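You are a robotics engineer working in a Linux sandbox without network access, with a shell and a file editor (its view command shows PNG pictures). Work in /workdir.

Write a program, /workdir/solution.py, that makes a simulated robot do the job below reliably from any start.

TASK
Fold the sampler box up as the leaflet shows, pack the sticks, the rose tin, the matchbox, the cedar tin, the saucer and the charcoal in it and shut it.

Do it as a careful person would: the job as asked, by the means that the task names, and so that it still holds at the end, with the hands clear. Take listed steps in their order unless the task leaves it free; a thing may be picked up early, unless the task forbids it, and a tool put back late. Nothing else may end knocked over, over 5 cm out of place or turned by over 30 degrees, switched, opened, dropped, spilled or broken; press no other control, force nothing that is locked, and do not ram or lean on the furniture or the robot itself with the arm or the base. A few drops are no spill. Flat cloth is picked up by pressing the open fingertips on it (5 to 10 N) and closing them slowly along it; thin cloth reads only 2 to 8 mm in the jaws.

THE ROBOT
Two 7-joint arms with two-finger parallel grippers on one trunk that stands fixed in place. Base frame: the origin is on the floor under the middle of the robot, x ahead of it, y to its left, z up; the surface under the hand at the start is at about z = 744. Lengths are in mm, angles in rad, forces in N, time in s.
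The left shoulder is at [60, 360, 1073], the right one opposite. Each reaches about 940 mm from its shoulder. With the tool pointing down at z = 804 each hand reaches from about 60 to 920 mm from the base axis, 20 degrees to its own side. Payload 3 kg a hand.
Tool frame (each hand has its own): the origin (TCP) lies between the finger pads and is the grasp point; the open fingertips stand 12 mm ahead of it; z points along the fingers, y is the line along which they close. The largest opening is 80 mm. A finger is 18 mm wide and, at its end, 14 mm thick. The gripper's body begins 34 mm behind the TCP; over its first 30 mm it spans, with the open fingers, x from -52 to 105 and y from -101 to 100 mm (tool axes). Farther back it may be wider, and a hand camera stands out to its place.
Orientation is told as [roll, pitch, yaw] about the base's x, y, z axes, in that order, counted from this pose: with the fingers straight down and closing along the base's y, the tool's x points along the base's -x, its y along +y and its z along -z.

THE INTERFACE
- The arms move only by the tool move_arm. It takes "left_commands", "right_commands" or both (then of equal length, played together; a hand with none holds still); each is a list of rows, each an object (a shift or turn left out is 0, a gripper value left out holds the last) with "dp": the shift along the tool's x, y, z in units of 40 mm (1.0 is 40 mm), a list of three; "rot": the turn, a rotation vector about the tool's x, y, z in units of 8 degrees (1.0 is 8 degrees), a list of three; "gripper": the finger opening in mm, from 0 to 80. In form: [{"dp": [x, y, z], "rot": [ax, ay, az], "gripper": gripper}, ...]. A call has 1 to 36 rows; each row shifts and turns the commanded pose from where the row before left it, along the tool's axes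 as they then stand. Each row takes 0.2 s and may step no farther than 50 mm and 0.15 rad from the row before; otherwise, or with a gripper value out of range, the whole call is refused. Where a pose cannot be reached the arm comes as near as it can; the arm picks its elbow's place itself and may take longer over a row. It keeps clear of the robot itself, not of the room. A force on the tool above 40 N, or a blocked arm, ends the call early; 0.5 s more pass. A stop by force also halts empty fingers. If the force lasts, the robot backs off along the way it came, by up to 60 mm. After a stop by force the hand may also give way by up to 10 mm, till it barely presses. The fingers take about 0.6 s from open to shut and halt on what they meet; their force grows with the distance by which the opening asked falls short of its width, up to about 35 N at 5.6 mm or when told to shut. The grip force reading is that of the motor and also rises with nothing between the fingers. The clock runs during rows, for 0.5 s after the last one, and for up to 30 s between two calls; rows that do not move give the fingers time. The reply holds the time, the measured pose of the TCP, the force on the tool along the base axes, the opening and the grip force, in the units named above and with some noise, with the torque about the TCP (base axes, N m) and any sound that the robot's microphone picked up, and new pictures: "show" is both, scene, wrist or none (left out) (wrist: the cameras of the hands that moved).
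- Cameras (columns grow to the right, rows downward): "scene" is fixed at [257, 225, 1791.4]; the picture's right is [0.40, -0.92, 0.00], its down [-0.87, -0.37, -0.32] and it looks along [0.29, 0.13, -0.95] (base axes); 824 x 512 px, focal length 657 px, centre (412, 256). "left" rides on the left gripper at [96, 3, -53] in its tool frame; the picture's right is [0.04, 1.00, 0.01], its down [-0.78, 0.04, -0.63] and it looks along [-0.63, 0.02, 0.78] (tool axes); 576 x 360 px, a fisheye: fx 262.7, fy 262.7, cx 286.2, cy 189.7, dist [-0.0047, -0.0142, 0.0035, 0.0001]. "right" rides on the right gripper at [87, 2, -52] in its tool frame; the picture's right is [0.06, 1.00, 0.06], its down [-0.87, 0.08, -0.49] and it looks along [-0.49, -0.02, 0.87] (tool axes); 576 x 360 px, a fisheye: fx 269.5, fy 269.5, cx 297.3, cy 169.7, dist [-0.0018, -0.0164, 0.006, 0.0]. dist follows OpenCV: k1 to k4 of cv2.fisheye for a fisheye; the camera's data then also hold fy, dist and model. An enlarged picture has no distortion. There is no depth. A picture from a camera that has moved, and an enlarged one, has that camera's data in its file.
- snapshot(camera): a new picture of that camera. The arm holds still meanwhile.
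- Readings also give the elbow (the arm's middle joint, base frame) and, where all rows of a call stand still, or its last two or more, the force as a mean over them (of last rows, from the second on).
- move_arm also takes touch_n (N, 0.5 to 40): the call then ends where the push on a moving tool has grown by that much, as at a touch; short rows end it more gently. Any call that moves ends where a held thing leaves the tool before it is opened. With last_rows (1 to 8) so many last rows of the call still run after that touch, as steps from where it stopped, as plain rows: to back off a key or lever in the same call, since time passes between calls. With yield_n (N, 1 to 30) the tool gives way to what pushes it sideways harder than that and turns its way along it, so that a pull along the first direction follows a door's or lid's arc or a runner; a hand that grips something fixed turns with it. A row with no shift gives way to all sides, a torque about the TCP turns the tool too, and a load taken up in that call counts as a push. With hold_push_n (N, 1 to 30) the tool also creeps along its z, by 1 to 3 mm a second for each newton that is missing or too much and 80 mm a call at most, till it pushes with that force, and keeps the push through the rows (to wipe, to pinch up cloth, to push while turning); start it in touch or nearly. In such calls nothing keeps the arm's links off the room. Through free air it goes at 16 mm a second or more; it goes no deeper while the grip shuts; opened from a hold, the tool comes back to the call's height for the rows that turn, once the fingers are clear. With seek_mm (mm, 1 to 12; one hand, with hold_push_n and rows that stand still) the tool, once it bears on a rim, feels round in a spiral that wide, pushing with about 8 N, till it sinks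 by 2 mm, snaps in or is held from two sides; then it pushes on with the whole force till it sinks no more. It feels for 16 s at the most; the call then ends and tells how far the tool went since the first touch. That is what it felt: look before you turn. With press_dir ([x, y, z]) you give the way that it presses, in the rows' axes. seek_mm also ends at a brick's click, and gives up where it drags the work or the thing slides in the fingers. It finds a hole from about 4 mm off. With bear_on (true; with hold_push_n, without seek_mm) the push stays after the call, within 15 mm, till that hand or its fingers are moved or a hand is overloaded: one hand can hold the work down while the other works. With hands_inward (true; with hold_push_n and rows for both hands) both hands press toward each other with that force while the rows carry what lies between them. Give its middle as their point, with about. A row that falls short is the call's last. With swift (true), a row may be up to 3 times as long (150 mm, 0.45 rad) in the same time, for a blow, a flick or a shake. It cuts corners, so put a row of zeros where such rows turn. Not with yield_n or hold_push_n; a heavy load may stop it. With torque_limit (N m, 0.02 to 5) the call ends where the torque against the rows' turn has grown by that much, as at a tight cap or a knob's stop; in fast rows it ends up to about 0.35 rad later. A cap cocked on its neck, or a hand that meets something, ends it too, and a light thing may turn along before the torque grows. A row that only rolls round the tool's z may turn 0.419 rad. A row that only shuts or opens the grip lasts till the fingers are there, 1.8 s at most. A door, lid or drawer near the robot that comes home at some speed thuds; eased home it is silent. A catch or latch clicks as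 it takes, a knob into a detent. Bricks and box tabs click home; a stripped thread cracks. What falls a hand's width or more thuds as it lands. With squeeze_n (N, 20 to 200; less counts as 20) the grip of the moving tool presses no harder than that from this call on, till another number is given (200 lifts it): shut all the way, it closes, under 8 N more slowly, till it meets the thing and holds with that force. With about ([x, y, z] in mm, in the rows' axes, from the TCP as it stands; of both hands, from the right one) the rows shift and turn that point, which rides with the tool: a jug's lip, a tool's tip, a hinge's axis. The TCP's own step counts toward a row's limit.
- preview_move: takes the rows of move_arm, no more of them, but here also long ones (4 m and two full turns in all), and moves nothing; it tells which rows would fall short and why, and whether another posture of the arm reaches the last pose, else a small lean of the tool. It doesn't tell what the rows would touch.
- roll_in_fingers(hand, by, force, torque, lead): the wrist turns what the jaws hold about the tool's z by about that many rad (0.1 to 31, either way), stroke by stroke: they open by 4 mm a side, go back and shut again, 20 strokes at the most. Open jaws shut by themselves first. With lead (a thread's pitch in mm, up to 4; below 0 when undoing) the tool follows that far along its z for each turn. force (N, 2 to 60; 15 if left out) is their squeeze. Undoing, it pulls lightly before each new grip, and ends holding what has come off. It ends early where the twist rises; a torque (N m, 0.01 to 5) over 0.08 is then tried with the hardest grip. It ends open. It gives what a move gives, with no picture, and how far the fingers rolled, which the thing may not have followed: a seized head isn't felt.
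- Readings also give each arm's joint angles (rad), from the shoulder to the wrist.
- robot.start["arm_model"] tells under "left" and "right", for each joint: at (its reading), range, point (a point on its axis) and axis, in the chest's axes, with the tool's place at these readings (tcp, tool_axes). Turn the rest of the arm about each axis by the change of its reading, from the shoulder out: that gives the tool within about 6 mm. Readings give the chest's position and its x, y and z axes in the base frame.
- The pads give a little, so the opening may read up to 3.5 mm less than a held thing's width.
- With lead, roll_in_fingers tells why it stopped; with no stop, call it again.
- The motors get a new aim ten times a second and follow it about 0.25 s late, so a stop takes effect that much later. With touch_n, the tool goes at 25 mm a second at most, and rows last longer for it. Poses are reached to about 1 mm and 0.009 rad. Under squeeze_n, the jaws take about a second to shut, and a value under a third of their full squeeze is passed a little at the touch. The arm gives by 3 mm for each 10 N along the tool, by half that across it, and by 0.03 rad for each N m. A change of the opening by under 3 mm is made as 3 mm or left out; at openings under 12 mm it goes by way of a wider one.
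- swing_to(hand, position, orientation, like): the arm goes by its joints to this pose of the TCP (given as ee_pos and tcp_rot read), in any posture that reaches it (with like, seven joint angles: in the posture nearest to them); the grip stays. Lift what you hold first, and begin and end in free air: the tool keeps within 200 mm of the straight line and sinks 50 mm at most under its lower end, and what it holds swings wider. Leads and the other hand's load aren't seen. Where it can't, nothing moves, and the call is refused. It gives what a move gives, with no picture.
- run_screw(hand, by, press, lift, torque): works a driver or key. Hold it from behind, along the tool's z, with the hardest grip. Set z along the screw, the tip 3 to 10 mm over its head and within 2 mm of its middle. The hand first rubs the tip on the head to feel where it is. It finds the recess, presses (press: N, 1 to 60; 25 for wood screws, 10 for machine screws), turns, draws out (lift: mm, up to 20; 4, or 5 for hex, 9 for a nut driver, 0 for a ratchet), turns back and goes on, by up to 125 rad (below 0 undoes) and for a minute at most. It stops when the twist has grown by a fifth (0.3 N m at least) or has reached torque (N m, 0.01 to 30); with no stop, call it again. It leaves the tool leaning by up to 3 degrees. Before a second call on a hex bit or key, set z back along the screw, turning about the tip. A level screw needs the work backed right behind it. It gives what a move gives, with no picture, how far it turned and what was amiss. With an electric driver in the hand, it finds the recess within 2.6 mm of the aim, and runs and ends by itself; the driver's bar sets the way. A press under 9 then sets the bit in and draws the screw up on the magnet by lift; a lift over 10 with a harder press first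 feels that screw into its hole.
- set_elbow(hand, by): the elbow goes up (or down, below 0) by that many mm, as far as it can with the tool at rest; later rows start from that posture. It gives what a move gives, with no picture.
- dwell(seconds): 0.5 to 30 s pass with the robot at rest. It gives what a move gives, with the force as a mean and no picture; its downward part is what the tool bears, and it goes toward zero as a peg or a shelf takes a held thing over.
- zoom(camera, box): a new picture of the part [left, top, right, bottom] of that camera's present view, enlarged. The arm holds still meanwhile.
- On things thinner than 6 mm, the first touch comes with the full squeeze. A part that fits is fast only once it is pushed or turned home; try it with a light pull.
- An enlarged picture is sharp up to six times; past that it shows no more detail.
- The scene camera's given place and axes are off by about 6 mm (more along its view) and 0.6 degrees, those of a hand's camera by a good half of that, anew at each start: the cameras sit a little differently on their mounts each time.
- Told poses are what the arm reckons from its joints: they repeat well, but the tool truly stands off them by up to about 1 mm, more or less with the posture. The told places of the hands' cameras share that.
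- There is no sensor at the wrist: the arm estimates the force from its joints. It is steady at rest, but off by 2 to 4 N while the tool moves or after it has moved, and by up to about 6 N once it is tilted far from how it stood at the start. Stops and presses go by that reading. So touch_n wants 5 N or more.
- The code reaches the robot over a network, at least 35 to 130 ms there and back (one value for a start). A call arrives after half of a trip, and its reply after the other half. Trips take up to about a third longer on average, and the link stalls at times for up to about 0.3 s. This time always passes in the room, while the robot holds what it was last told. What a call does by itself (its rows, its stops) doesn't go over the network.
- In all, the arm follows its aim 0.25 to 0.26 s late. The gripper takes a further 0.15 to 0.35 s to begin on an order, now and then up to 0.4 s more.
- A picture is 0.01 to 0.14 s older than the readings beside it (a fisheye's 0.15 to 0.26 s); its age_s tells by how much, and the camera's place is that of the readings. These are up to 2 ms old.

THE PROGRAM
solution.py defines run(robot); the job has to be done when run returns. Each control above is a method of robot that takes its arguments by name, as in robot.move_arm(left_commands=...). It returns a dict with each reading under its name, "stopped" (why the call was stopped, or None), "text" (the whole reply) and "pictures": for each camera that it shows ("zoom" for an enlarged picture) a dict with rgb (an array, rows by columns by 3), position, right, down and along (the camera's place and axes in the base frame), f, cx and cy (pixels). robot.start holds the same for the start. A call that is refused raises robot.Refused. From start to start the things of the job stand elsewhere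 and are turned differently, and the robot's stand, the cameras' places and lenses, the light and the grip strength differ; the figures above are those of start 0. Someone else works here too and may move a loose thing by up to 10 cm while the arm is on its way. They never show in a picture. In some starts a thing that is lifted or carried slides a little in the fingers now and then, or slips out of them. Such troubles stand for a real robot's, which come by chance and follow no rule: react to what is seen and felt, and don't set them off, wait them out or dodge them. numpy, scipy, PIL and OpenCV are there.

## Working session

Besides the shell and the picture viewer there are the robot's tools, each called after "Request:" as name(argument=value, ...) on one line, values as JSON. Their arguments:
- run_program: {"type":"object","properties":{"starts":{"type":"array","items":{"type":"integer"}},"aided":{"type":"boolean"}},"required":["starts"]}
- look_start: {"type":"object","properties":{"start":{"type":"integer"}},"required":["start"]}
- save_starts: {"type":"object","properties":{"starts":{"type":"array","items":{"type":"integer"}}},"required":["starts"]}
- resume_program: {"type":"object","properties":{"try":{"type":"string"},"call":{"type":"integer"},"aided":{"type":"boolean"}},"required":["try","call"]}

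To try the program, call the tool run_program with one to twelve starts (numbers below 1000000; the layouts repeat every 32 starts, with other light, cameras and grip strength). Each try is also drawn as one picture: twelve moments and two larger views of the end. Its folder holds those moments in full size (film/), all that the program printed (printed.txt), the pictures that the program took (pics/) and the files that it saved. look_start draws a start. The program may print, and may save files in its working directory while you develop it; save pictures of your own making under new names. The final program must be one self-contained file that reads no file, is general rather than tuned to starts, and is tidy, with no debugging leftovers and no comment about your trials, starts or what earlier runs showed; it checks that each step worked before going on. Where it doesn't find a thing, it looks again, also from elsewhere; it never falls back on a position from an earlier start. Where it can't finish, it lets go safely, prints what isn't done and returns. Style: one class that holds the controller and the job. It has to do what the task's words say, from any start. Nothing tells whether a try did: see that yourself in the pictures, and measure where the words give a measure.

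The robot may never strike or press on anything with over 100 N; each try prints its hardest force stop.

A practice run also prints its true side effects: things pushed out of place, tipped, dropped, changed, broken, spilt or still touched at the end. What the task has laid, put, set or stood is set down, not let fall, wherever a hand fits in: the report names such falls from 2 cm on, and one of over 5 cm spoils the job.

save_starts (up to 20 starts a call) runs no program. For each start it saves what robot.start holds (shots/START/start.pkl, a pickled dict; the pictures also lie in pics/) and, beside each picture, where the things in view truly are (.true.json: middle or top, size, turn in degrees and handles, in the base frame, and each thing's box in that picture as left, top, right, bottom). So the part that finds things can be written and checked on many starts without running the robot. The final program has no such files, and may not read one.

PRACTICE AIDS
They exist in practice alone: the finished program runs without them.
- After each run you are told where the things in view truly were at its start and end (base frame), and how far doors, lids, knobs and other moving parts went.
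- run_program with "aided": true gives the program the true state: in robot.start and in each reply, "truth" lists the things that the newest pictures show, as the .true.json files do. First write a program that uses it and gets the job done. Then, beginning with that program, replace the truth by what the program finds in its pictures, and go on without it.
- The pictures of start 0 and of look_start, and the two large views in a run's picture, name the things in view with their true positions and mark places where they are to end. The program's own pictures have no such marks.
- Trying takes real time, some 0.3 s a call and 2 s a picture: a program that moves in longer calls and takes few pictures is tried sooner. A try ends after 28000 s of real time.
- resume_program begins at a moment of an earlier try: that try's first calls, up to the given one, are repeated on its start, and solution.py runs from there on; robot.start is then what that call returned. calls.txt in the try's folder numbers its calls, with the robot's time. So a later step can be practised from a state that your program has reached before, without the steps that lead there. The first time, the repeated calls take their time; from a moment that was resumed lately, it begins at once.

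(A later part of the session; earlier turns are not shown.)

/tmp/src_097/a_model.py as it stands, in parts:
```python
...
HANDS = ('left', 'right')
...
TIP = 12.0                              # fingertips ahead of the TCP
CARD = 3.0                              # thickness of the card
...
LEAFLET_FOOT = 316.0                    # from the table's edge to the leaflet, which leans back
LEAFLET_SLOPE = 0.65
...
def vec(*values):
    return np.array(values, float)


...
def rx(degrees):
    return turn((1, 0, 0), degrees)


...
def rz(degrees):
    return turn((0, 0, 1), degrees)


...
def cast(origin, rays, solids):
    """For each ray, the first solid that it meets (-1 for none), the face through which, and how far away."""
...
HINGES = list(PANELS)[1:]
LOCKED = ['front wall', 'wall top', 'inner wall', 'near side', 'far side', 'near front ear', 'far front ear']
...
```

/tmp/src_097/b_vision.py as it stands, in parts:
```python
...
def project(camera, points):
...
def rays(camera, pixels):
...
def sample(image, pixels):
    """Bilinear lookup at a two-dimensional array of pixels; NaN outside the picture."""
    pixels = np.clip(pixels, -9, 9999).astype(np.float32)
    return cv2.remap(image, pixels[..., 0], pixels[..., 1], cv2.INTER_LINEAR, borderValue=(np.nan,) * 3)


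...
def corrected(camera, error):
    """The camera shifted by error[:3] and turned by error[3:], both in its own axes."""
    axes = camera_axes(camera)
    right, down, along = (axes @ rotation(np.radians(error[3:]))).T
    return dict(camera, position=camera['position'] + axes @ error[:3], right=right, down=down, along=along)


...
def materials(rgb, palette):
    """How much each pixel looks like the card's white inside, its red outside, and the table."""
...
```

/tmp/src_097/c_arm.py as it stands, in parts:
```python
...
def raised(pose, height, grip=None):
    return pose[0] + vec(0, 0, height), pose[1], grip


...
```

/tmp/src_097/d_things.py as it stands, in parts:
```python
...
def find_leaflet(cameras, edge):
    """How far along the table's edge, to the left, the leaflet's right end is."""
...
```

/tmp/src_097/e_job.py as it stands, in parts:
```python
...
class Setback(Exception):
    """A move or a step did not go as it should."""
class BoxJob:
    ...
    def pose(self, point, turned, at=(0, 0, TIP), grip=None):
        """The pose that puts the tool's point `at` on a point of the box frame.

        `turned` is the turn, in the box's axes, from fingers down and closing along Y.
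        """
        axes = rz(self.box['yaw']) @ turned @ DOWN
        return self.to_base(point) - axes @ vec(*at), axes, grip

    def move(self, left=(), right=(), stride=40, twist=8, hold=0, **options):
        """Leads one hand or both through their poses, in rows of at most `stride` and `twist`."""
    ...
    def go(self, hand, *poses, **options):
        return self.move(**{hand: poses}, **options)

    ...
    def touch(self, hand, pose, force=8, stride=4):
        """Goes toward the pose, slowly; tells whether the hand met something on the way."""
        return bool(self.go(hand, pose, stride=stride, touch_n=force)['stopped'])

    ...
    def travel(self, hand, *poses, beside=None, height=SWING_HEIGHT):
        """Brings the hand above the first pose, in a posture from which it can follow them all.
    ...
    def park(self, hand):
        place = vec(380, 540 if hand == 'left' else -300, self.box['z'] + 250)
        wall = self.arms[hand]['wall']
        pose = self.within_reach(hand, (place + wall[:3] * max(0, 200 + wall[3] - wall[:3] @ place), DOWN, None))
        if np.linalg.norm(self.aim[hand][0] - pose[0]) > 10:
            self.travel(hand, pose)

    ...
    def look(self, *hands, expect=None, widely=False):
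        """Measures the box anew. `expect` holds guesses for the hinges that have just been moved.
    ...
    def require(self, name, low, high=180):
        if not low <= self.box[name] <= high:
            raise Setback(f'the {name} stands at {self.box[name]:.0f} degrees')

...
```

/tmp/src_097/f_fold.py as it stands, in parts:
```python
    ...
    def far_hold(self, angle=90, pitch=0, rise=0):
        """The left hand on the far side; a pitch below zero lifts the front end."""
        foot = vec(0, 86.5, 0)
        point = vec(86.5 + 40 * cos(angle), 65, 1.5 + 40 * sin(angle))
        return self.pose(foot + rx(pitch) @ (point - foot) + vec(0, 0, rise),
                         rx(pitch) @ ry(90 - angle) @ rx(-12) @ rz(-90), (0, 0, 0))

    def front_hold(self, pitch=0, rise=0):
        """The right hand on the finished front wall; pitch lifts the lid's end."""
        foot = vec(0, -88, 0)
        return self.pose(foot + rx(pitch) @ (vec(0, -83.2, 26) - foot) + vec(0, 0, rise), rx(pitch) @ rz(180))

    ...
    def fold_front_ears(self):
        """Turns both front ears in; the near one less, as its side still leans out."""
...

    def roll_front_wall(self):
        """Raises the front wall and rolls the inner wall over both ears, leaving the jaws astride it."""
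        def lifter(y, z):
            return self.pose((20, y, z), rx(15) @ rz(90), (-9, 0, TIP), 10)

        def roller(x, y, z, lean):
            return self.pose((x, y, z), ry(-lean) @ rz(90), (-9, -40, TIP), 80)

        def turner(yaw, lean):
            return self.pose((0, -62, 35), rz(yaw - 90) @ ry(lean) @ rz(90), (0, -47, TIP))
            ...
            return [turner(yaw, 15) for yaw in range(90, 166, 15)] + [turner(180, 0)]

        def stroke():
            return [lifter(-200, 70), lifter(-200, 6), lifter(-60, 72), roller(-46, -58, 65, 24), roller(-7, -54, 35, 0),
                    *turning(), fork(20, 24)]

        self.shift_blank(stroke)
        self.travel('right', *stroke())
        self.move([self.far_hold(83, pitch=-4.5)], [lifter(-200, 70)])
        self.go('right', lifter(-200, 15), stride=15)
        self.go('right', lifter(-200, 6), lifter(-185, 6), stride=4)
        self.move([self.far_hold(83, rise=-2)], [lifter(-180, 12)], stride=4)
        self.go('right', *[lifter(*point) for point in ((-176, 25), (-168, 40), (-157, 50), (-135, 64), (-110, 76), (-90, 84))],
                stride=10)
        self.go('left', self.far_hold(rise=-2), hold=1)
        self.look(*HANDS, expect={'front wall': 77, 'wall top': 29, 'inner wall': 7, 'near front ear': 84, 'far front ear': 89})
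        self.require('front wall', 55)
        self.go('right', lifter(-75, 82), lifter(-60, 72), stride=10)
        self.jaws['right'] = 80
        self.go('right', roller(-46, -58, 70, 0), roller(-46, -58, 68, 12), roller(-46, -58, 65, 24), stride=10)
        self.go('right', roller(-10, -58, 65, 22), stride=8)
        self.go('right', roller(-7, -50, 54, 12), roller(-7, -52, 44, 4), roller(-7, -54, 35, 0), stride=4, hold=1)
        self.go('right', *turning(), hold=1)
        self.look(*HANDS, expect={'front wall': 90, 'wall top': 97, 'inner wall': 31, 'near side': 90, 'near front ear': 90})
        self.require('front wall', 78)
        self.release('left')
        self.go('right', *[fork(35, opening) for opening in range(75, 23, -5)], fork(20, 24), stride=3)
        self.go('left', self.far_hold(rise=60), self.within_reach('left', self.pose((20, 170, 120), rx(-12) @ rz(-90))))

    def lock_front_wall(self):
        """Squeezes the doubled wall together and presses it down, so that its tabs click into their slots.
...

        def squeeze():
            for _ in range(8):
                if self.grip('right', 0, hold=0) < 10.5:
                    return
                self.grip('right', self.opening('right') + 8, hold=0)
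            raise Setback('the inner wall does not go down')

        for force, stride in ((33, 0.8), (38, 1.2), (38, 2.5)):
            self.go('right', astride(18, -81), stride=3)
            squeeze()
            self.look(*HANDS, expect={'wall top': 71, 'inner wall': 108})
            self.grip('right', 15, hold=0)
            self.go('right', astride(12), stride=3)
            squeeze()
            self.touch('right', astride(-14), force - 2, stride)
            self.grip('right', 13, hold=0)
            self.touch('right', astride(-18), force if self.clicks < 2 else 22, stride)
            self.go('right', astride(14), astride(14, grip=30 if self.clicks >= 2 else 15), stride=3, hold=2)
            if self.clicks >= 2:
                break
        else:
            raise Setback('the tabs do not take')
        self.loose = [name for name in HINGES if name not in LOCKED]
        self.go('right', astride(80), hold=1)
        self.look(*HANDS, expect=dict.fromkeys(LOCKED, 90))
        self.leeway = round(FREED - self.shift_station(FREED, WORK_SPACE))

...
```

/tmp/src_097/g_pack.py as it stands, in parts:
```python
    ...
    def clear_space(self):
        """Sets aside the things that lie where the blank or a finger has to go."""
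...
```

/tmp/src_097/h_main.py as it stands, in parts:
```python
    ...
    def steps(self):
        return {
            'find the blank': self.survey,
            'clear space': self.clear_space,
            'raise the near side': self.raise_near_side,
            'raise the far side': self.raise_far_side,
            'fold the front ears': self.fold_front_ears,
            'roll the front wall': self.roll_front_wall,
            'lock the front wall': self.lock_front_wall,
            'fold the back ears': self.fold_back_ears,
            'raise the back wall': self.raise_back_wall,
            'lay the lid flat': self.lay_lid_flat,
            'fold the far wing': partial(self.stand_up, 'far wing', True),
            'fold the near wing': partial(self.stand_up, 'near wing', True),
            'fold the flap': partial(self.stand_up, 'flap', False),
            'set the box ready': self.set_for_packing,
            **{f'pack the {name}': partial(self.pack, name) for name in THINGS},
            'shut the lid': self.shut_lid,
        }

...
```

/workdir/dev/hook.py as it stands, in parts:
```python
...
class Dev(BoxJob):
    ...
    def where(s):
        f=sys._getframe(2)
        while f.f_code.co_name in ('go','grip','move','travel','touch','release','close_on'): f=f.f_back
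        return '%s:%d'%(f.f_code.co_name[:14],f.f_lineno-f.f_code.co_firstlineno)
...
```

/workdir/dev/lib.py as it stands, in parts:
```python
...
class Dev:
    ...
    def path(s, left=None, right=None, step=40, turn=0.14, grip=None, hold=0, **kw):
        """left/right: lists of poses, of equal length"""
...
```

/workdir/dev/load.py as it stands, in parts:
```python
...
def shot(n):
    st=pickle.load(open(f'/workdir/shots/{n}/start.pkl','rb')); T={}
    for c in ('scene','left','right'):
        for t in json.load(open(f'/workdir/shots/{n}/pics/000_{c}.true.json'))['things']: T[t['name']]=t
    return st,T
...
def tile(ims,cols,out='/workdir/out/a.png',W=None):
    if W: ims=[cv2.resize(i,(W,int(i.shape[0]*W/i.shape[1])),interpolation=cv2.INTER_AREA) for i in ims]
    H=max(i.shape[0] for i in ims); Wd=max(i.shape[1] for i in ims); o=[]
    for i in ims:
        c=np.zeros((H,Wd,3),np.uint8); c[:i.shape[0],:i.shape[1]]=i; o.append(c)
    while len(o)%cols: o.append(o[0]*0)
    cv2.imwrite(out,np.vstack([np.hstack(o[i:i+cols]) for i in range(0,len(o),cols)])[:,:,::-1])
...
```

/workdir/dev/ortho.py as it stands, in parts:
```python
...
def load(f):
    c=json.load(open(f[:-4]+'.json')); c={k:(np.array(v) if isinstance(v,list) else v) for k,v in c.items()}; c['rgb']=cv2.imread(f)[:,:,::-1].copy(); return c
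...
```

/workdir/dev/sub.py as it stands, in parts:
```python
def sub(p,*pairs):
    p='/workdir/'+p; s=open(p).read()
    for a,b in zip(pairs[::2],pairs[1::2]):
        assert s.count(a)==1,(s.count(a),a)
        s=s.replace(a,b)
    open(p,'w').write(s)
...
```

```bash
cd /workdir && grep -h 'survey edge' runs/08[29]_start22/log.txt runs/093_start246/log.txt runs/08[29]_start0/log.txt runs/093_start224/log.txt runs/097_start320/log.txt | cut -c1-120; for r in 089_start22 093_start246 097_start320; do sed -n '/== clear_space/,$p' runs/$r/log.txt | head -7 | cut -c1-160; done; tail -4 runs/097_start342/log.txt; grep -n '^ *3[01][ .:]' runs/097_start342/calls.txt | cut -c1-400; sed -n '/^def find_leaflet/,$p' src/d_things.py; grep -n 'TABLE_END\|LEAFLET_' src/a_model.py src/d_things.py | head -5; for D in runs/089* runs/090* runs/093*; do grep -ho 'leaf [-0-9]*(\[[-0-9 ]*' $D/log.txt | sed 's/leaf //; s/(\[/ /' | awk '{printf "%d ", $1-$3}'; done
```

```text
  L #23 survey edge 134 skew 11.5 leaf -192 err[0.7 -0.1 0.3] y0.1
  L #26 survey edge 134 skew 11.5 leaf -192 err[0.7 -0.3 0.0] y0.1
  L #26 survey edge 136 skew 11.5 leaf -192([417 -188]) err[-0.2 -0.0 -0.8] y0.2
  L #23 survey edge 138 skew -8.5 leaf -210 err[0.3 -0.1 0.2] y-0.2
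  L #26 survey edge 138 skew -8.5 leaf -210 err[0.3 -0.1 0.2] y-0.1
  L #26 survey edge 138 skew -8.5 leaf -212([418 -208]) err[-0.2 -0.3 0.1] y-0.1
  L #26 survey edge 138 skew -8.5 leaf -212
== clear_space MARK 27 38s
    m #28 park:5 l[29 200 148] F[-0 0 -0] w0.0 c226
    m #29 travel l[76 207 238] F[1 1 1] w0.0 [0.5 -0.7 -1.0 2.6 -0.7 1.0 0.0] [-56 510 1339]
    m #30 look_down:1 r[-30 -128 148] F[1 -1 0] w80.0 c218
    m #31 travel r[-63 -393 278] F[1 2 0] w80.0 [0.3 0.8 0.5 1.0 -0.3 1.4 0.1] [319 -255 1242]
    m #32 look_down:2 r[-63 -392 278] F[1 2 0] w80.0 c419
    m #34 travel r[-78 -363 278] F[1 -0 0] w80.0 [0.2 0.7 0.5 1.2 -0.3 1.3 -1.4] [303 -263 1268]
== clear_space MARK 27 44s
    m #28 park:5 l[30 200 147] F[-0 1 1] w0.0 c227
    m #29 travel l[75 206 238] F[1 -1 0] w0.0 [0.5 -0.7 -1.0 2.6 -0.7 1.0 0.0] [-56 509 1339]
    m #30 look_down:1 r[-28 -131 148] F[1 1 2] w80.0 c218
    m #31 travel r[-65 -393 278] F[1 1 1] w80.0 [0.2 0.8 0.5 1.1 -0.3 1.4 0.1] [319 -258 1244]
    m #32 look_down:2 r[-65 -392 278] F[1 1 1] w80.0 c419
    m #34 travel r[-79 -363 278] F[-1 -2 0] w80.0 [0.2 0.7 0.5 1.2 -0.4 1.3 -1.4] [304 -265 1268]
== clear_space MARK 27 33s
    m #28 park:5 l[30 200 147] F[0 -2 1] w0.0 c233
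    m #29 travel l[8 170 238] F[0 -1 0] w0.0 [0.5 -0.7 -1.0 2.6 -0.7 1.0 0.0] [-57 511 1338]
    m #30 look_down:1 r[-15 -144 148] F[1 1 -0] w80.0 c195
    m #31 travel r[42 -404 278] F[0 1 -2] w80.0 [0.2 0.8 0.7 1.1 -0.5 1.4 0.2] [321 -255 1239]
    m #32 look_down:2 r[42 -404 278] F[-0 1 -2] w80.0 c392
  S #33 sti? ros? mat? ced? sau? cha?
!! FAIL RuntimeError('gave up') []
  ! q left [0.529, -0.717, -1.038, 2.641, -0.714, 1.044, 0.031]
  ! q right [-0.04, 0.941, 0.963, 1.054, -0.733, 1.457, 0.176]
  L #88 fail 
30:30 45.3 s move_arm
31:31 48.1 s swing_to
def find_leaflet(cameras, edge):
    """How far along the table's edge, to the left, the leaflet's right end is."""
    along, height = np.meshgrid(np.arange(-520, 100, 2.0), np.arange(10, 70, 4.0))
    points = edge[0] + np.stack([LEAFLET_FOOT + LEAFLET_SLOPE * height, along, height], -1) @ rz(edge[1]).T
    seen = np.concatenate([sample(camera['materials'], project(camera, points))[..., :2].sum(-1) for camera in cameras])
    paper = (np.nansum(seen, 0) + 0.5) / (np.isfinite(seen).sum(0) + 1)
    return along[0, np.cumsum(paper - 0.5).argmin()]


src/a_model.py:23:TABLE_END = 410.0                       # from the leaflet's right end to the wall on the right
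src/a_model.py:24:LEAFLET_FOOT = 316.0                    # from the table's edge to the leaflet, which leans back
src/a_model.py:25:LEAFLET_SLOPE = 0.65
src/d_things.py:222:    points = edge[0] + np.stack([LEAFLET_FOOT + LEAFLET_SLOPE * height, along, height], -1) @ rz(edge[1]).T
-3 -2 -2 -2 -2 -3 -11 4 -1 -4 1 -3 -1 -3 -4 
```

```bash
cd /workdir && dev/py <<'E'
from load import *
L=pickle.load(open('/workdir/runs/097_start342/look026.pkl','rb'))
edge=L['edge']; ims=[]
V=L['views'][-8:]
along, height = np.meshgrid(np.arange(-520, 100, 2.0), np.arange(10, 70, 4.0))
points = edge[0] + np.stack([LEAFLET_FOOT + LEAFLET_SLOPE * height, along, height], -1) @ rz(edge[1]).T
for v in V:
    c=corrected(dict(v,materials=materials(v['rgb'],v['palette'])),L['errors'][v['name']])
    px=project(c,points); s=sample(c['materials'],px)[...,:2].sum(-1)
    print(v['name'],np.round(v['palette'],2).tolist(),' '.join('%3s'%('.' if np.isnan(s[:,k:k+10]).all() else '%d'%(10*np.nanmean(s[:,k:k+10]))) for k in range(0,310,10)))
    if v['name']=='right':
        im=v['rgb'].copy(); m=np.uint8(np.clip(c['materials'],0,1)*255)
        for p in px[[0,-1]][:,::10].reshape(-1,2): cv2.circle(im,tuple(np.int32(p).tolist()),1,(255,0,0),-1)
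        ims+=[im,m]
tile(ims,2,W=480)
E
```

```text
left [[0.019999999552965164, 0.029999999329447746], [0.14000000059604645, 0.23999999463558197]]   .   .   .   .   .   .   .   .   .   .   .   .   .   .   .   0   7   9   9   9   9   9   9   9   9   9   9   9   9   8   8
right [[-0.009999999776482582, -0.019999999552965164], [0.10999999940395355, 0.17000000178813934]]   0   0   0   0   0   0   0   0   0   0   2   6  10   9   5   3   4  10   9   9   9   9   9   9   9   9   9   9   9   8   3
left [[0.019999999552965164, 0.019999999552965164], [0.14000000059604645, 0.23000000417232513]]   .   .   .   .   .   .   .   .   .   .   .   7   5   0   0   0   6   9   8   9   9   9   9   9   9   9   9   9   9   9   8
right [[-0.0, -0.0], [0.10999999940395355, 0.17000000178813934]]   .   .   .   .   .   .   .   .   .   .   .   .   .   .   0   0   5  10  10  10  10  10  10  10  10  10   9  10  10   9   9
left [[0.019999999552965164, 0.019999999552965164], [0.14000000059604645, 0.23000000417232513]]   .   .   .   .   .   .   .   .   .   .   .   .   .   .   .   .   .   .   .   .   9   9   9   9   9   9   9   9   9   9   8
right [[-0.009999999776482582, -0.019999999552965164], [0.10999999940395355, 0.17000000178813934]]   .   .   .   .   .   .   .   0   0   0   0   2   8   .   .   .   .   .   .   .   .   .   .   .   .   .   .   .   .   .   .
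left [[0.019999999552965164, 0.019999999552965164], [0.14000000059604645, 0.23999999463558197]]   .   .   .   .   .   .   .   .   .   .   .   .   .   .   .   .   .   .   .   .   .   8   8   8   9   9   9   9   8   7  10
right [[-0.0, -0.0], [0.11999999731779099, 0.20000000298023224]]   .   .   .   .   .   .   .   .   .   .   .   .   .   .   0   0   3   7   9   9   9  10  10  10  10   9   9  10  10  10  10
```

View /workdir/out/a.png

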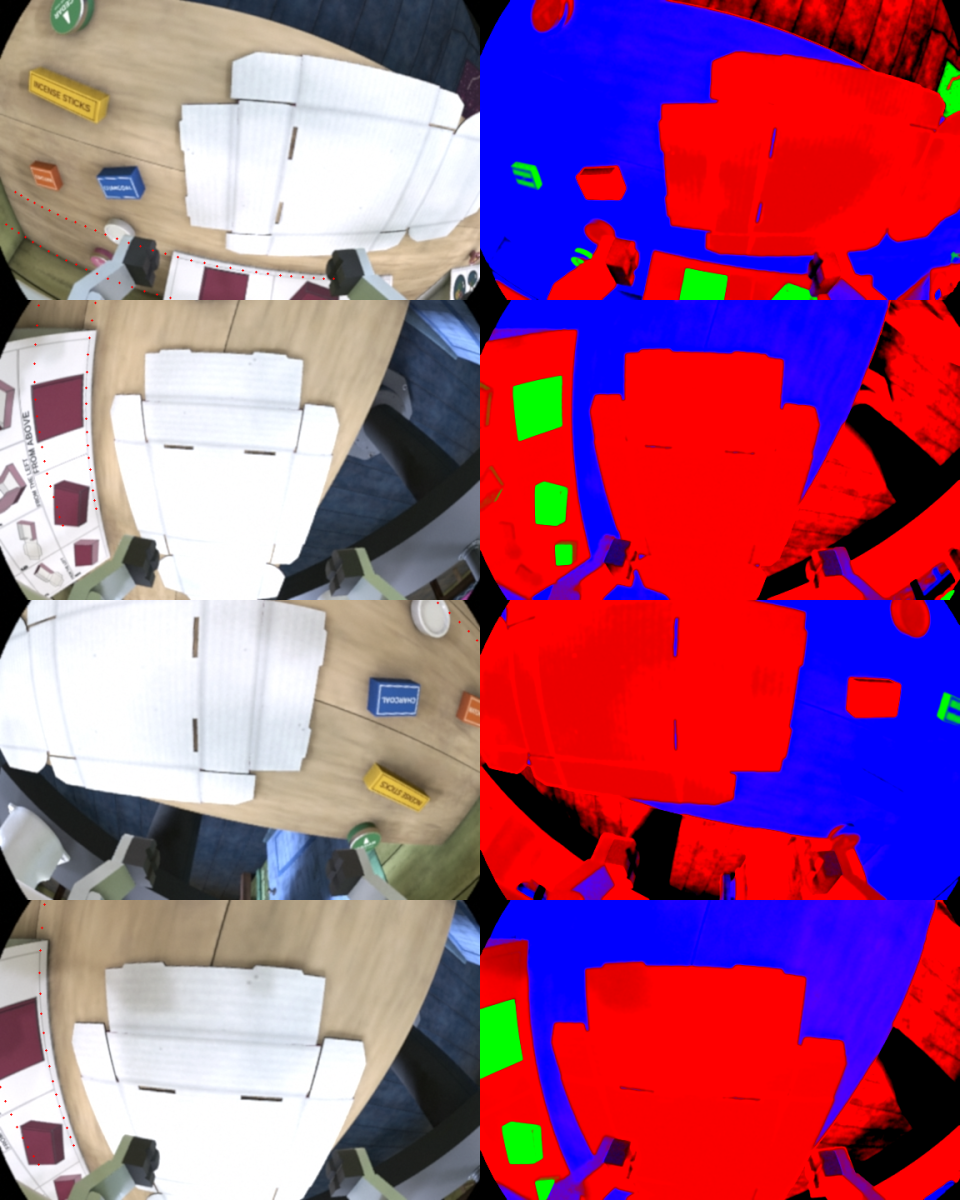

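```bash
cd /workdir && dev/py <<'E'
from sub import *
sub('src/d_things.py','np.arange(10, 70, 4.0))','np.arange(10, 130, 6.0))',
'''    seen = np.concatenate([sample(camera['materials'], project(camera, points))[..., :2].sum(-1) for camera in cameras])
    paper = (np.nansum(seen, 0) + 0.5) / (np.isfinite(seen).sum(0) + 1)
    return along[0, np.cumsum(paper - 0.5).argmin()]
''','''    papery = []
    for camera in cameras:
        pixels = project(camera, points)
        free = cast(camera['position'], rays(camera, pixels).reshape(-1, 3), camera['blockers'])[0].reshape(along.shape) < 0
        papery += list(np.where(free, sample(camera['materials'], pixels)[..., :2].sum(-1) - 0.6, np.nan))
    return along[0, np.cumsum(np.nansum(papery, 0) / (np.isfinite(papery).sum(0) + 10)).argmin()]
''')
E
cat > dev/t_leaf.py <<'E'
from load import *
import re
def one(D):
    m=re.search(r'L #(\d+) survey edge \d+ skew \S+ leaf (\S+?)(\(|\s)',open(D+'/log.txt').read()) if os.path.exists(D+'/log.txt') else None
    if not m: return None
    L=pickle.load(open(D+'/look%03d.pkl'%int(m[1]),'rb')); n=int(D.split('start')[1]); edge=L['edge']
    C=[corrected(dict(v,materials=materials(v['rgb'],v['palette'])),L['errors'][v['name']]) for v in L['views'][-8:]]
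    T=shot(n%32)[1].get('box leaflet'); new=find_leaflet(C,edge)
    true=((vec(*T['centre'])-edge[0])@rz(edge[1]))[1]-210 if T else float(m[2])
    return '%d%s:%.0f/%.0f'%(n,'' if T else '?',float(m[2])-true,new-true)
if __name__=='__main__':
    from multiprocessing import Pool
    print(*[r for r in Pool(2).map(one,[d for d in sorted(glob.glob('/workdir/runs/*')) if d.split('/')[-1]>='082']) if r])
E
cd dev; OMP_NUM_THREADS=1 python3 t_leaf.py
```

```text
0?:0/0 10:-3/-1 11?:0/0 12?:0/2 15:-4/-2 2?:0/2 22?:0/2 4?:0/0 5?:0/2 6:-3/-1 7:-0/-0 9?:0/2 0?:0/0 11?:0/0 15:-3/-1 16:-2/-2 17:-2/2 18?:0/0 22?:0/2 4?:0/0 5?:0/2 9?:0/2 19?:0/0 20?:0/2 21?:0/2 23:-2/-0 24:-2/-0 25?:0/2 26?:0/0 27:-3/-3 28?:0/10 29:-11/-15 30:4/2 31:-1/3 224?:0/2 225?:0/2 227:1/3 228?:0/0 230:1/1 232?:0/2 237:-2/-0 238?:0/2 240:-3/-1 245?:0/2 246?:0/2 253:-15/-17 320?:0/2 321?:0/2 323:-1/-1 324?:0/2 328?:0/4 330:-3/-1 333:0/0 334?:0/2 336:-3/-1 338?:0/0 339?:0/2 342?:0/106
```

```bash
cd /workdir && dev/py <<'E'
from sub import *
sub('src/f_fold.py','''    def roll_front_wall(self):
''','''    def fold_front_wall(self):
        if self.box['front wall'] > 80 and self.box['wall top'] + self.box['inner wall'] > 155:
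            self.park('left')
            self.travel('right', self.front_hold(rise=60), self.front_hold(rise=-20))
            self.go('right', raised(self.front_hold(), 40, 80), hold=1)
        else:
            self.fold_front_ears()
            self.roll_front_wall()
        self.lock_front_wall()

    def roll_front_wall(self):
''',
'''            for _ in range(8):
                if self.grip('right', 0, hold=0) < 10.5:''','''            for _ in range(20):
                if self.grip('right', 0, hold=0) < 10.5:''',
'''        for force, stride in ((33, 0.8), (38, 1.2), (38, 2.5)):
''','''        self.holds['right'] = 'front wall', self.aim['right'][0][2], 3 * CARD
        for force, stride in ((33, 0.8), (38, 1.2), (38, 2.5)):
''',
'''        self.loose = [name for name in HINGES if name not in LOCKED]
''','''        self.holds['right'], self.loose = None, [name for name in HINGES if name not in LOCKED]
''')
sub('src/h_main.py','''            'roll the front wall': self.roll_front_wall,
            'lock the front wall': self.lock_front_wall,
''','''            'fold the front wall': self.fold_front_wall,
''')
E
cat > dev/x.py <<'E'
_g=Dev.grip
N=[0]
def grip(s,h,o,**k):
    r=_g(s,h,o,**k)
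    if sys._getframe(1).f_code.co_name=='squeeze' and o==0:
        N[0]+=1
        if N[0]==3: raise Setback('test')
    return r
Dev.grip=lambda s,h,o,hold=2,**k: None
Dev.grip=grip
E
grep '^==' runs/097_start321/log.txt; M=$(grep '== roll_front' runs/097_start321/log.txt | awk '{print $4}'); STOP=fold_back_ears X=dev/x.py MF=3 dev/build 097_start321 $M fold_front_wall
```

```text
== find_blank MARK 0 0s
== clear_space MARK 27 38s
== raise_near_side MARK 62 92s
== raise_far_side MARK 99 143s
== fold_front_ears MARK 121 192s
== roll_front_wall MARK 142 248s
== lock_front_wall MARK 166 316s
```

Request:
resume_program(try="097_start321", call=142, aided=true)

```text
start 321: the program ran to its end; ended at 375 s after 110 calls; force stops 3, the hardest at 40 N; side effects: sampler right side is still touched; sampler coal is still touched; picture: runs/098_start321/film.png
truly, at the start (base frame, mm): sampler box middle [647.0, -2.0, 736.0], turned 7.0 degrees; sticks middle [604.0, -395.0, 744.0], turned -86.0 degrees; sampler box inside top [647.0, 0.0, 737.0], turned 7.0 degrees; rose tin middle [692.0, -256.0, 745.0], turned -1.0 degrees; matchbox middle [768.0, -254.0, 742.0], turned 21.0 degrees; cedar tin middle [909.0, -230.0, 745.0], turned -18.0 degrees; saucer middle [818.0, -310.0, 743.0], turned 98.0 degrees; charcoal middle [626.0, -246.0, 744.0], turned 111.0 degrees; sampler box left side middle [537.0, -15.0, 736.0], turned to 0.0 degrees (shut 90.0, open 0.0); sampler box left back ear middle [524.0, 95.0, 736.0], turned to 0.0 degrees (shut 90.0, open 0.0); sampler box inner wall middle [667.0, -167.0, 736.0], turned to 0.0 degrees (shut 90.0, open 0.0); sampler box wall top middle [664.0, -140.0, 736.0], turned to -0.0 degrees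 (shut 90.0, open 0.0); sampler box left front ear middle [551.0, -127.0, 736.0], turned to -0.0 degrees (shut 90.0, open 0.0); sampler box back wall middle [634.0, 109.0, 736.0], turned to -0.0 degrees (shut 90.0, open 0.0); sampler box left lid wing middle [521.0, 205.0, 736.0], turned to 0.0 degrees (shut 90.0, open 0.0); sampler box front wall middle [661.0, -112.0, 736.0], turned to -0.0 degrees (shut 90.0, open 0.0)
truly, at the end (base frame, mm): sampler box middle [601.0, -6.0, 743.0], turned 6.0 degrees; sampler box inside top [601.0, -5.0, 744.0], turned 6.0 degrees; rose tin middle [692.0, -256.0, 745.0], turned -1.0 degrees; matchbox middle [768.0, -254.0, 742.0], turned 21.0 degrees; cedar tin middle [909.0, -230.0, 745.0], turned -18.0 degrees; saucer middle [818.0, -310.0, 743.0], turned 98.0 degrees; charcoal middle [643.0, -209.0, 744.0], turned 108.0 degrees; sampler box right back ear middle [679.0, 114.0, 760.0], turned to 0.6 degrees (shut 90.0, open 0.0); sampler box right side middle [690.0, 4.0, 767.0], turned to 82.8 degrees (shut 90.0, open 0.0); sampler box wall top middle [612.0, -121.0, 791.0], turned to 53.4 degrees (shut 90.0, open 0.0); sampler box back wall middle [590.0, 104.0, 737.0], turned to 2.4 degrees (shut 90.0, open 0.0); sampler box front wall middle [611.0, -107.0, 768.0], turned to 49.3 degrees (shut 90.0, open 0.0); sampler box inner wall middle [610.0, -99.0, 806.0], turned to 44.6 degrees (shut 90.0, open 0.0); sampler box right front ear middle [669.0, -85.0, 777.0], turned to 83.6 degrees (shut 90.0, open 0.0); sampler box left front ear middle [543.0, -101.0, 780.0], turned to 73.9 degrees (shut 90.0, open 0.0); sampler box right lid wing middle [680.0, 223.0, 736.0], turned to 0.0 degrees (shut 90.0, open 0.0)
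truly, parts that move: sampler box left side turns from 90 (shut) to 0 (open) degrees: 0 at the start, 0 to 133.6 on the way, 74 at the end; sampler box left back ear turns from 90 (shut) to 0 (open) degrees: 0 at the start, 0 to 1.3 on the way, 0 at the end; sampler box inner wall turns from 90 (shut) to 0 (open) degrees: 0 at the start, 0 to 83.7 on the way, 44.6 at the end; sampler box wall top turns from 90 (shut) to 0 (open) degrees: -0 at the start, -0 to 99 on the way, 53.4 at the end; sampler box left front ear turns from 90 (shut) to 0 (open) degrees: -0 at the start, -0.1 to 106.7 on the way, 73.9 at the end; sampler box back wall turns from 90 (shut) to 0 (open) degrees: -0 at the start, -2.5 to 2.5 on the way, 2.4 at the end; sampler box left lid wing turns from 90 (shut) to 0 (open) degrees: 0 at the start, 0 to 0 on the way, 0 at the end; sampler box front wall turns from 90 (shut) to 0 (open) degrees: -0 at the start, -0 to 90.7 on the way, 49.3 at the end
fold the front wall test
fold the front wall stopped in row 4 (right hand): the force on the tool passed its limit at 40 N (the readings are from after the stop); the commanded pose is now the measured one
fold the front wall stopped in row 4 (right hand): the force on the tool passed its limit at 40 N (the readings are from after the stop); the commanded pose is now the measured one
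fold the front wall stopped in row 4 (right hand): the force on the tool passed its limit at 40 N (the readings are from after the stop); the commanded pose is now the measured one
```

```bash
cd /workdir && sed -n '/SETBACK test/,$p' runs/098_start321/log.txt | cut -c1-190 | head -36; ls runs/098_start321/fit*; python3 -c "
import cv2,glob,numpy as np
F=sorted(glob.glob('runs/098_start321/fit*.jpg'))[3:7]
I=[cv2.imread(f)[:,:1152] for f in F]
cv2.imwrite('out/a.png',cv2.resize(np.vstack(I),None,fx=.85,fy=.85,interpolation=cv2.INTER_AREA))"
```

```text
!! SETBACK test [('fold_front_wall', 1459), ('lock_front_wall', 1523), ('squeeze', 1515)]
  L #175 setback  err[7.3 -2.9 -0.3] y0.4 WT=97(83) IW=30(82)
    m #177 let_go:10 l[20 179 164] F[3 0 0] w28.1 c189
    m #178 let_go:8 r[1 -82 20] F[-1 -1 3] w56.8 c188
    m #179 let_go:10 r[0 -81 63] F[-2 2 -1] w56.6 c186
    m #180 review:5 l[19 179 258] F[3 0 0] w28.1 c186
    m #181 travel l[-20 230 270] F[2 -1 2] w28.1 [-1.2 0.9 1.7 2.2 -1.0 1.3 -0.5] [233 554 1271]
    m #182 review:5 r[-0 -81 258] F[-0 -1 0] w56.6 c192
    m #183 travel r[-20 -110 270] F[-0 0 1] w56.6 [-0.7 0.4 1.2 2.0 -0.4 1.0 -1.0] [226 -402 1351]
    m #184 review:6 l[-20 230 270] F[2 0 1] w80.0 r[-20 -110 270] F[-0 -0 1] w79.8 c238
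  L #186 review:7 0.89 mv[7 -0 -0] err[-0.6 -0.5 -0.3] y0.6 FW=47(51) WT=97(54) IW=0(45) NS=74 NFE=72(76) NWg=3(0) FS=71? FFE=82(84)
    m #187 travel l[111 71 149] F[2 1 1] w80.0 [-0.3 1.2 1.1 1.2 -0.6 1.4 -0.8] [377 373 1151]
    m #188 pinch:5 l[107 70 60] F[3 0 1] w27.1 c146
    m #189 pinch:6 l[96 63 27] F[3 1 1] w27.1 c147
    m #190 pinch:8 l[96 63 28] F[3 1 1] w2.9 c147
    m #191 shift_blank:4 l[87 62 30] F[5 -1 5] w2.9 c180
  L #193 shift_blank:5 0.88 mv[0 -1 0] err[-1.3 -0.3 -0.3] y-0.2 FS=90 FFE=82(87)
    m #194 travel r[20 -209 149] F[-1 2 1] w79.8 [-0.1 0.4 0.3 2.1 0.2 0.7 -1.6] [256 -357 1334]
    m #195 roll_front_wal:23 l[90 65 32] F[2 -1 3] w2.9 r[20 -209 67] F[-1 -1 2] w10.0 c219
    m #196 roll_front_wal:24 r[21 -209 22] F[-3 -0 2] w10.1 c213
!! SETBACK stopped in row 4 (right hand): the force on the tool passed its limit at 40 N (the readings are from after the stop); the commanded pose is now the me [('fold_front_wall', 1458), 
  L #199 setback  err[-0.2 0.6 5.7] y-0.2 TILT3 FS=90(83) FFE=82(84)
    m #201 let_go:10 r[20 -221 65] F[0 1 2] w10.0 c228
    m #202 let_go:7 l[90 64 31] F[2 0 5] w2.9 c227
    m #203 let_go:8 l[89 64 31] F[3 1 1] w42.9 c226
    m #204 let_go:10 l[95 78 71] F[3 0 -1] w42.9 c237
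    m #205 review:5 l[94 78 260] F[3 1 -0] w42.9 c218
    m #206 travel l[-20 231 270] F[2 -0 0] w42.9 [-1.2 0.9 1.7 2.2 -1.0 1.3 -0.5] [226 563 1268]
    m #207 review:5 r[20 -221 259] F[-3 0 1] w10.0 c324
    m #208 travel r[-21 -110 270] F[-2 1 0] w10.0 [-0.7 0.4 1.2 2.0 -0.4 1.0 -0.9] [225 -394 1353]
    m #209 review:6 l[-20 230 270] F[2 1 0] w79.9 r[-21 -110 270] F[-2 1 -0] w79.5 c244
  L #211 review:7 0.86 mv[-0 1 0] err[0.2 -0.2 -0.3] y-0.3 NFE=68(74) FS=70?
    m #212 travel l[111 72 149] F[3 0 1] w79.9 [-0.3 1.2 1.1 1.2 -0.6 1.4 -0.8] [374 388 1157]
    m #213 pinch:5 l[107 70 60] F[3 1 2] w27.5 c142
    m #214 pinch:6 l[95 63 27] F[3 0 1] w27.5 c142
    m #215 pinch:8 l[96 63 28] F[3 0 1] w2.9 c144
runs/098_start321/fit145.jpg
runs/098_start321/fit155.jpg
runs/098_start321/fit162.jpg
runs/098_start321/fit175.jpg
runs/098_start321/fit186.jpg
runs/098_start321/fit193.jpg
runs/098_start321/fit199.jpg
runs/098_start321/fit211.jpg
runs/098_start321/fit218.jpg
runs/098_start321/fit224.jpg
runs/098_start321/fit236.jpg
runs/098_start321/fit243.jpg
runs/098_start321/fit249.jpg
runs/098_start321/fit252.jpg
```

View /workdir/out/a.png

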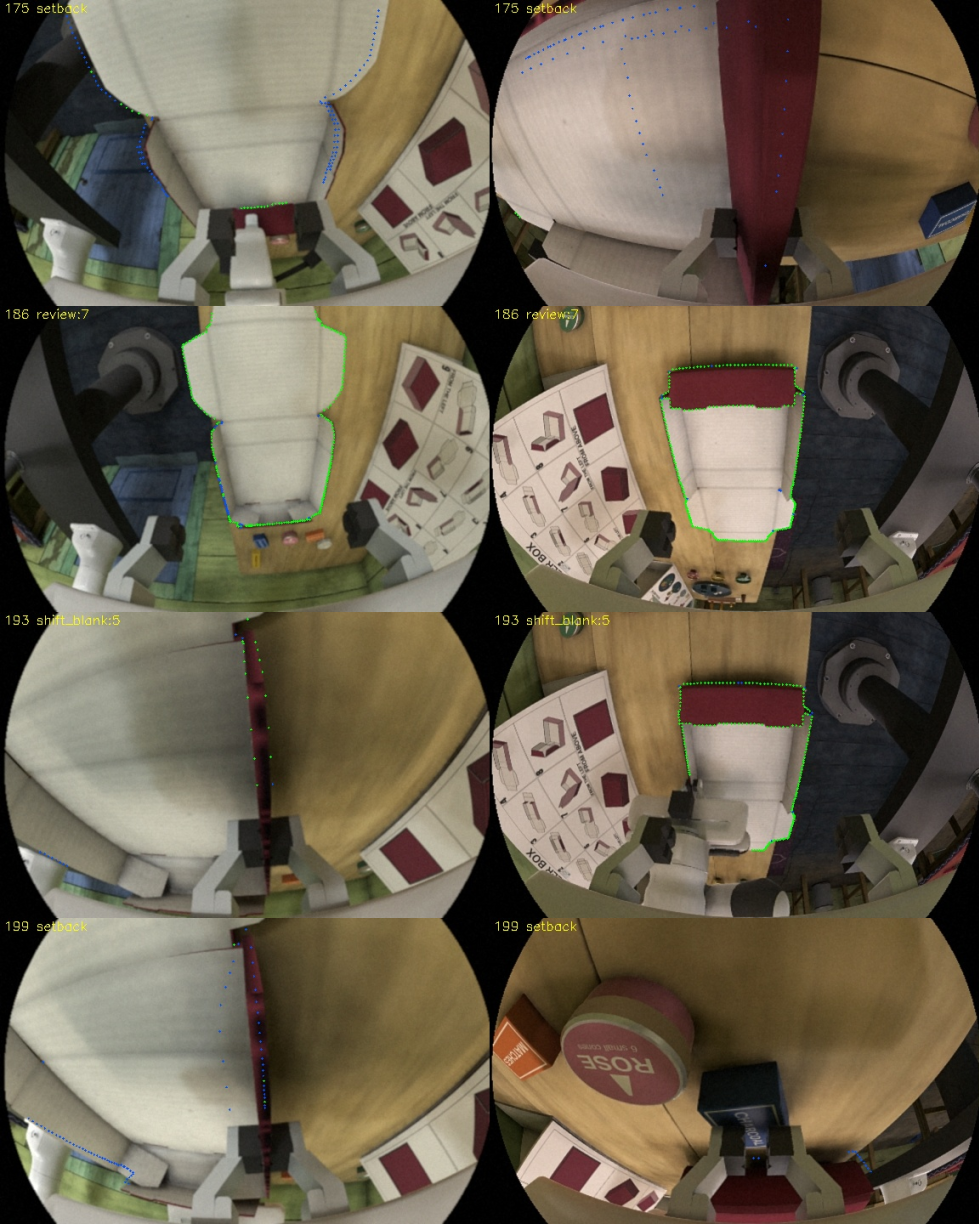

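```bash
cd /workdir && dev/py <<'E'
from sub import *
sub('src/f_fold.py','''        else:
            self.fold_front_ears()
''','''        else:
            if not self.things:
                self.clear_space()
            self.fold_front_ears()
''',
'''    def roll_front_wall(self):
        """Raises the front wall and rolls the inner wall over both ears, leaving the jaws astride it."""
        def lifter(y, z):
            return self.pose((20, y, z), rx(15) @ rz(90), (-9, 0, TIP), 10)

''','''    def wall_lifter(self, *points):
        """Poses of the right hand's fingers on the outside of the front wall, at these Y and Z."""
        return [self.pose((20, y, z), rx(15) @ rz(90), (-9, 0, TIP), 10) for y, z in points]

    def raise_front_wall(self):
        """Tilts the blank's front end up, gets the fingers under it and lifts it over the ears."""
        self.move([self.far_hold(83, pitch=-4.5)], self.wall_lifter((-200, 70)))
        self.go('right', *self.wall_lifter((-200, 35)), stride=15)
        if self.touch('right', *self.wall_lifter((-200, 6)), 10):
            self.things.clear()
            raise Setback('something lies before the blank')
        self.go('right', *self.wall_lifter((-185, 6)), stride=4)
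        self.move([self.far_hold(83, rise=-2)], self.wall_lifter((-180, 12)), stride=4)
        self.go('right', *self.wall_lifter((-176, 25), (-168, 40), (-157, 50), (-135, 64), (-110, 76), (-90, 84)), stride=10)
        self.go('left', self.far_hold(rise=-2), hold=1)
        self.look(*HANDS, expect={'front wall': 77, 'wall top': 29, 'inner wall': 7, 'near front ear': 84, 'far front ear': 89})
        self.require('front wall', 55)
        self.go('right', *self.wall_lifter((-75, 82), (-60, 72)), stride=10)

    def roll_front_wall(self):
        """Raises the front wall and rolls the inner wall over both ears, leaving the jaws astride it."""
''',
'''            return [lifter(-200, 70), lifter(-200, 6), lifter(-60, 72), roller(-46, -58, 65, 24), roller(-7, -54, 35, 0),''',
'''            return [*self.wall_lifter((-200, 70), (-200, 6), (-60, 72)), roller(-46, -58, 65, 24), roller(-7, -54, 35, 0),''',
'''        self.move([self.far_hold(83, pitch=-4.5)], [lifter(-200, 70)])
        self.go('right', lifter(-200, 15), stride=15)
        self.go('right', lifter(-200, 6), lifter(-185, 6), stride=4)
        self.move([self.far_hold(83, rise=-2)], [lifter(-180, 12)], stride=4)
        self.go('right', *[lifter(*point) for point in ((-176, 25), (-168, 40), (-157, 50), (-135, 64), (-110, 76), (-90, 84))],
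                stride=10)
        self.go('left', self.far_hold(rise=-2), hold=1)
        self.look(*HANDS, expect={'front wall': 77, 'wall top': 29, 'inner wall': 7, 'near front ear': 84, 'far front ear': 89})
        self.require('front wall', 55)
        self.go('right', lifter(-75, 82), lifter(-60, 72), stride=10)
        self.jaws['right'] = 80
        self.go('right', roller(-46, -58, 70, 0), roller(-46, -58, 68, 12), roller(-46, -58, 65, 24), stride=10)
        self.go('right', roller(-10, -58, 65, 22), stride=8)
''','''        if self.box['wall top'] + self.box['inner wall'] < 50:
            self.raise_front_wall()
            heights = 70, 68, 65
        else:
            self.go('right', *self.wall_lifter((-155, 70), (-155, 36)), stride=15)
            self.go('right', *self.wall_lifter((-125, 36), (-93, 45), (-86, 57), (-60, 57)), stride=6)
            heights = 57, 57, 57
        self.jaws['right'] = 80
        self.go('right', *[roller(-46, -58, z, lean) for z, lean in zip(heights, (0, 12, 24))], stride=10)
        self.go('right', roller(-10, -58, heights[-1], 22), stride=8)
''')
E
STOP=fold_back_ears X=dev/x.py MF=3 dev/build 097_start321 142 fold_front_wall
```

```text
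(no output)
```

Request:
resume_program(try="097_start321", call=142, aided=true)

```text
start 321: the program ran to its end; ended at 422 s after 127 calls; force stops 0; side effects: sampler inner is still touched; sampler right side is still touched; picture: runs/099_start321/film.png
truly, at the start (base frame, mm): sampler box middle [647.0, -2.0, 736.0], turned 7.0 degrees; sticks middle [604.0, -395.0, 744.0], turned -86.0 degrees; sampler box inside top [647.0, 0.0, 737.0], turned 7.0 degrees; rose tin middle [692.0, -256.0, 745.0], turned -1.0 degrees; matchbox middle [768.0, -254.0, 742.0], turned 21.0 degrees; cedar tin middle [909.0, -230.0, 745.0], turned -18.0 degrees; saucer middle [818.0, -310.0, 743.0], turned 98.0 degrees; charcoal middle [626.0, -246.0, 744.0], turned 111.0 degrees; sampler box left side middle [537.0, -15.0, 736.0], turned to 0.0 degrees (shut 90.0, open 0.0); sampler box left back ear middle [524.0, 95.0, 736.0], turned to 0.0 degrees (shut 90.0, open 0.0); sampler box inner wall middle [667.0, -167.0, 736.0], turned to 0.0 degrees (shut 90.0, open 0.0); sampler box wall top middle [664.0, -140.0, 736.0], turned to -0.0 degrees (shut 90.0, open 0.0); sampler box left front ear middle [551.0, -127.0, 736.0], turned to -0.0 degrees (shut 90.0, open 0.0); sampler box back wall middle [634.0, 109.0, 736.0], turned to -0.0 degrees (shut 90.0, open 0.0); sampler box left lid wing middle [521.0, 205.0, 736.0], turned to 0.0 degrees (shut 90.0, open 0.0); sampler box front wall middle [661.0, -112.0, 736.0], turned to -0.0 degrees (shut 90.0, open 0.0)
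truly, at the end (base frame, mm): sampler box middle [603.0, -6.0, 736.0], turned 6.0 degrees; sticks middle [604.0, -395.0, 744.0], turned -86.0 degrees; sampler box inside top [603.0, -4.0, 737.0], turned 6.0 degrees; rose tin middle [692.0, -256.0, 745.0], turned -1.0 degrees; matchbox middle [768.0, -254.0, 742.0], turned 21.0 degrees; cedar tin middle [909.0, -230.0, 745.0], turned -18.0 degrees; saucer middle [818.0, -310.0, 743.0], turned 98.0 degrees; charcoal middle [610.0, -271.0, 744.0], turned 110.0 degrees; sampler box wall top middle [614.0, -111.0, 783.0], turned to 47.4 degrees (shut 90.0, open 0.0); sampler box inner wall middle [612.0, -86.0, 784.0], turned to 73.3 degrees (shut 90.0, open 0.0); sampler box front wall middle [613.0, -102.0, 758.0], turned to 64.7 degrees (shut 90.0, open 0.0); sampler box right back ear middle [677.0, 113.0, 760.0], turned to -0.1 degrees (shut 90.0, open 0.0); sampler box right side middle [689.0, 3.0, 761.0], turned to 91.4 degrees (shut 90.0, open 0.0); sampler box left front ear middle [554.0, -90.0, 760.0], turned to 98.9 degrees (shut 90.0, open 0.0); sampler box right front ear middle [668.0, -75.0, 760.0], turned to 104.2 degrees (shut 90.0, open 0.0); sampler box back wall middle [591.0, 105.0, 736.0], turned to 0.0 degrees (shut 90.0, open 0.0)
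truly, parts that move: sampler box left side turns from 90 (shut) to 0 (open) degrees: 0 at the start, 0 to 90.8 on the way, 90.2 at the end; sampler box left back ear turns from 90 (shut) to 0 (open) degrees: 0 at the start, 0 to 0 on the way, 0 at the end; sampler box inner wall turns from 90 (shut) to 0 (open) degrees: 0 at the start, 0 to 93.4 on the way, 73.3 at the end; sampler box wall top turns from 90 (shut) to 0 (open) degrees: -0 at the start, -0 to 99.1 on the way, 47.4 at the end; sampler box left front ear turns from 90 (shut) to 0 (open) degrees: -0 at the start, -0 to 116.6 on the way, 98.9 at the end; sampler box back wall turns from 90 (shut) to 0 (open) degrees: -0 at the start, -0 to 2.5 on the way, 0 at the end; sampler box left lid wing turns from 90 (shut) to 0 (open) degrees: 0 at the start, 0 to 0 on the way, 0 at the end; sampler box front wall turns from 90 (shut) to 0 (open) degrees: -0 at the start, -0 to 90.9 on the way, 64.7 at the end
fold the front wall test
fold the front wall the front wall stands at 63 degrees
fold the front wall the front wall stands at 66 degrees
fold the front wall the front wall stands at 64 degrees
```

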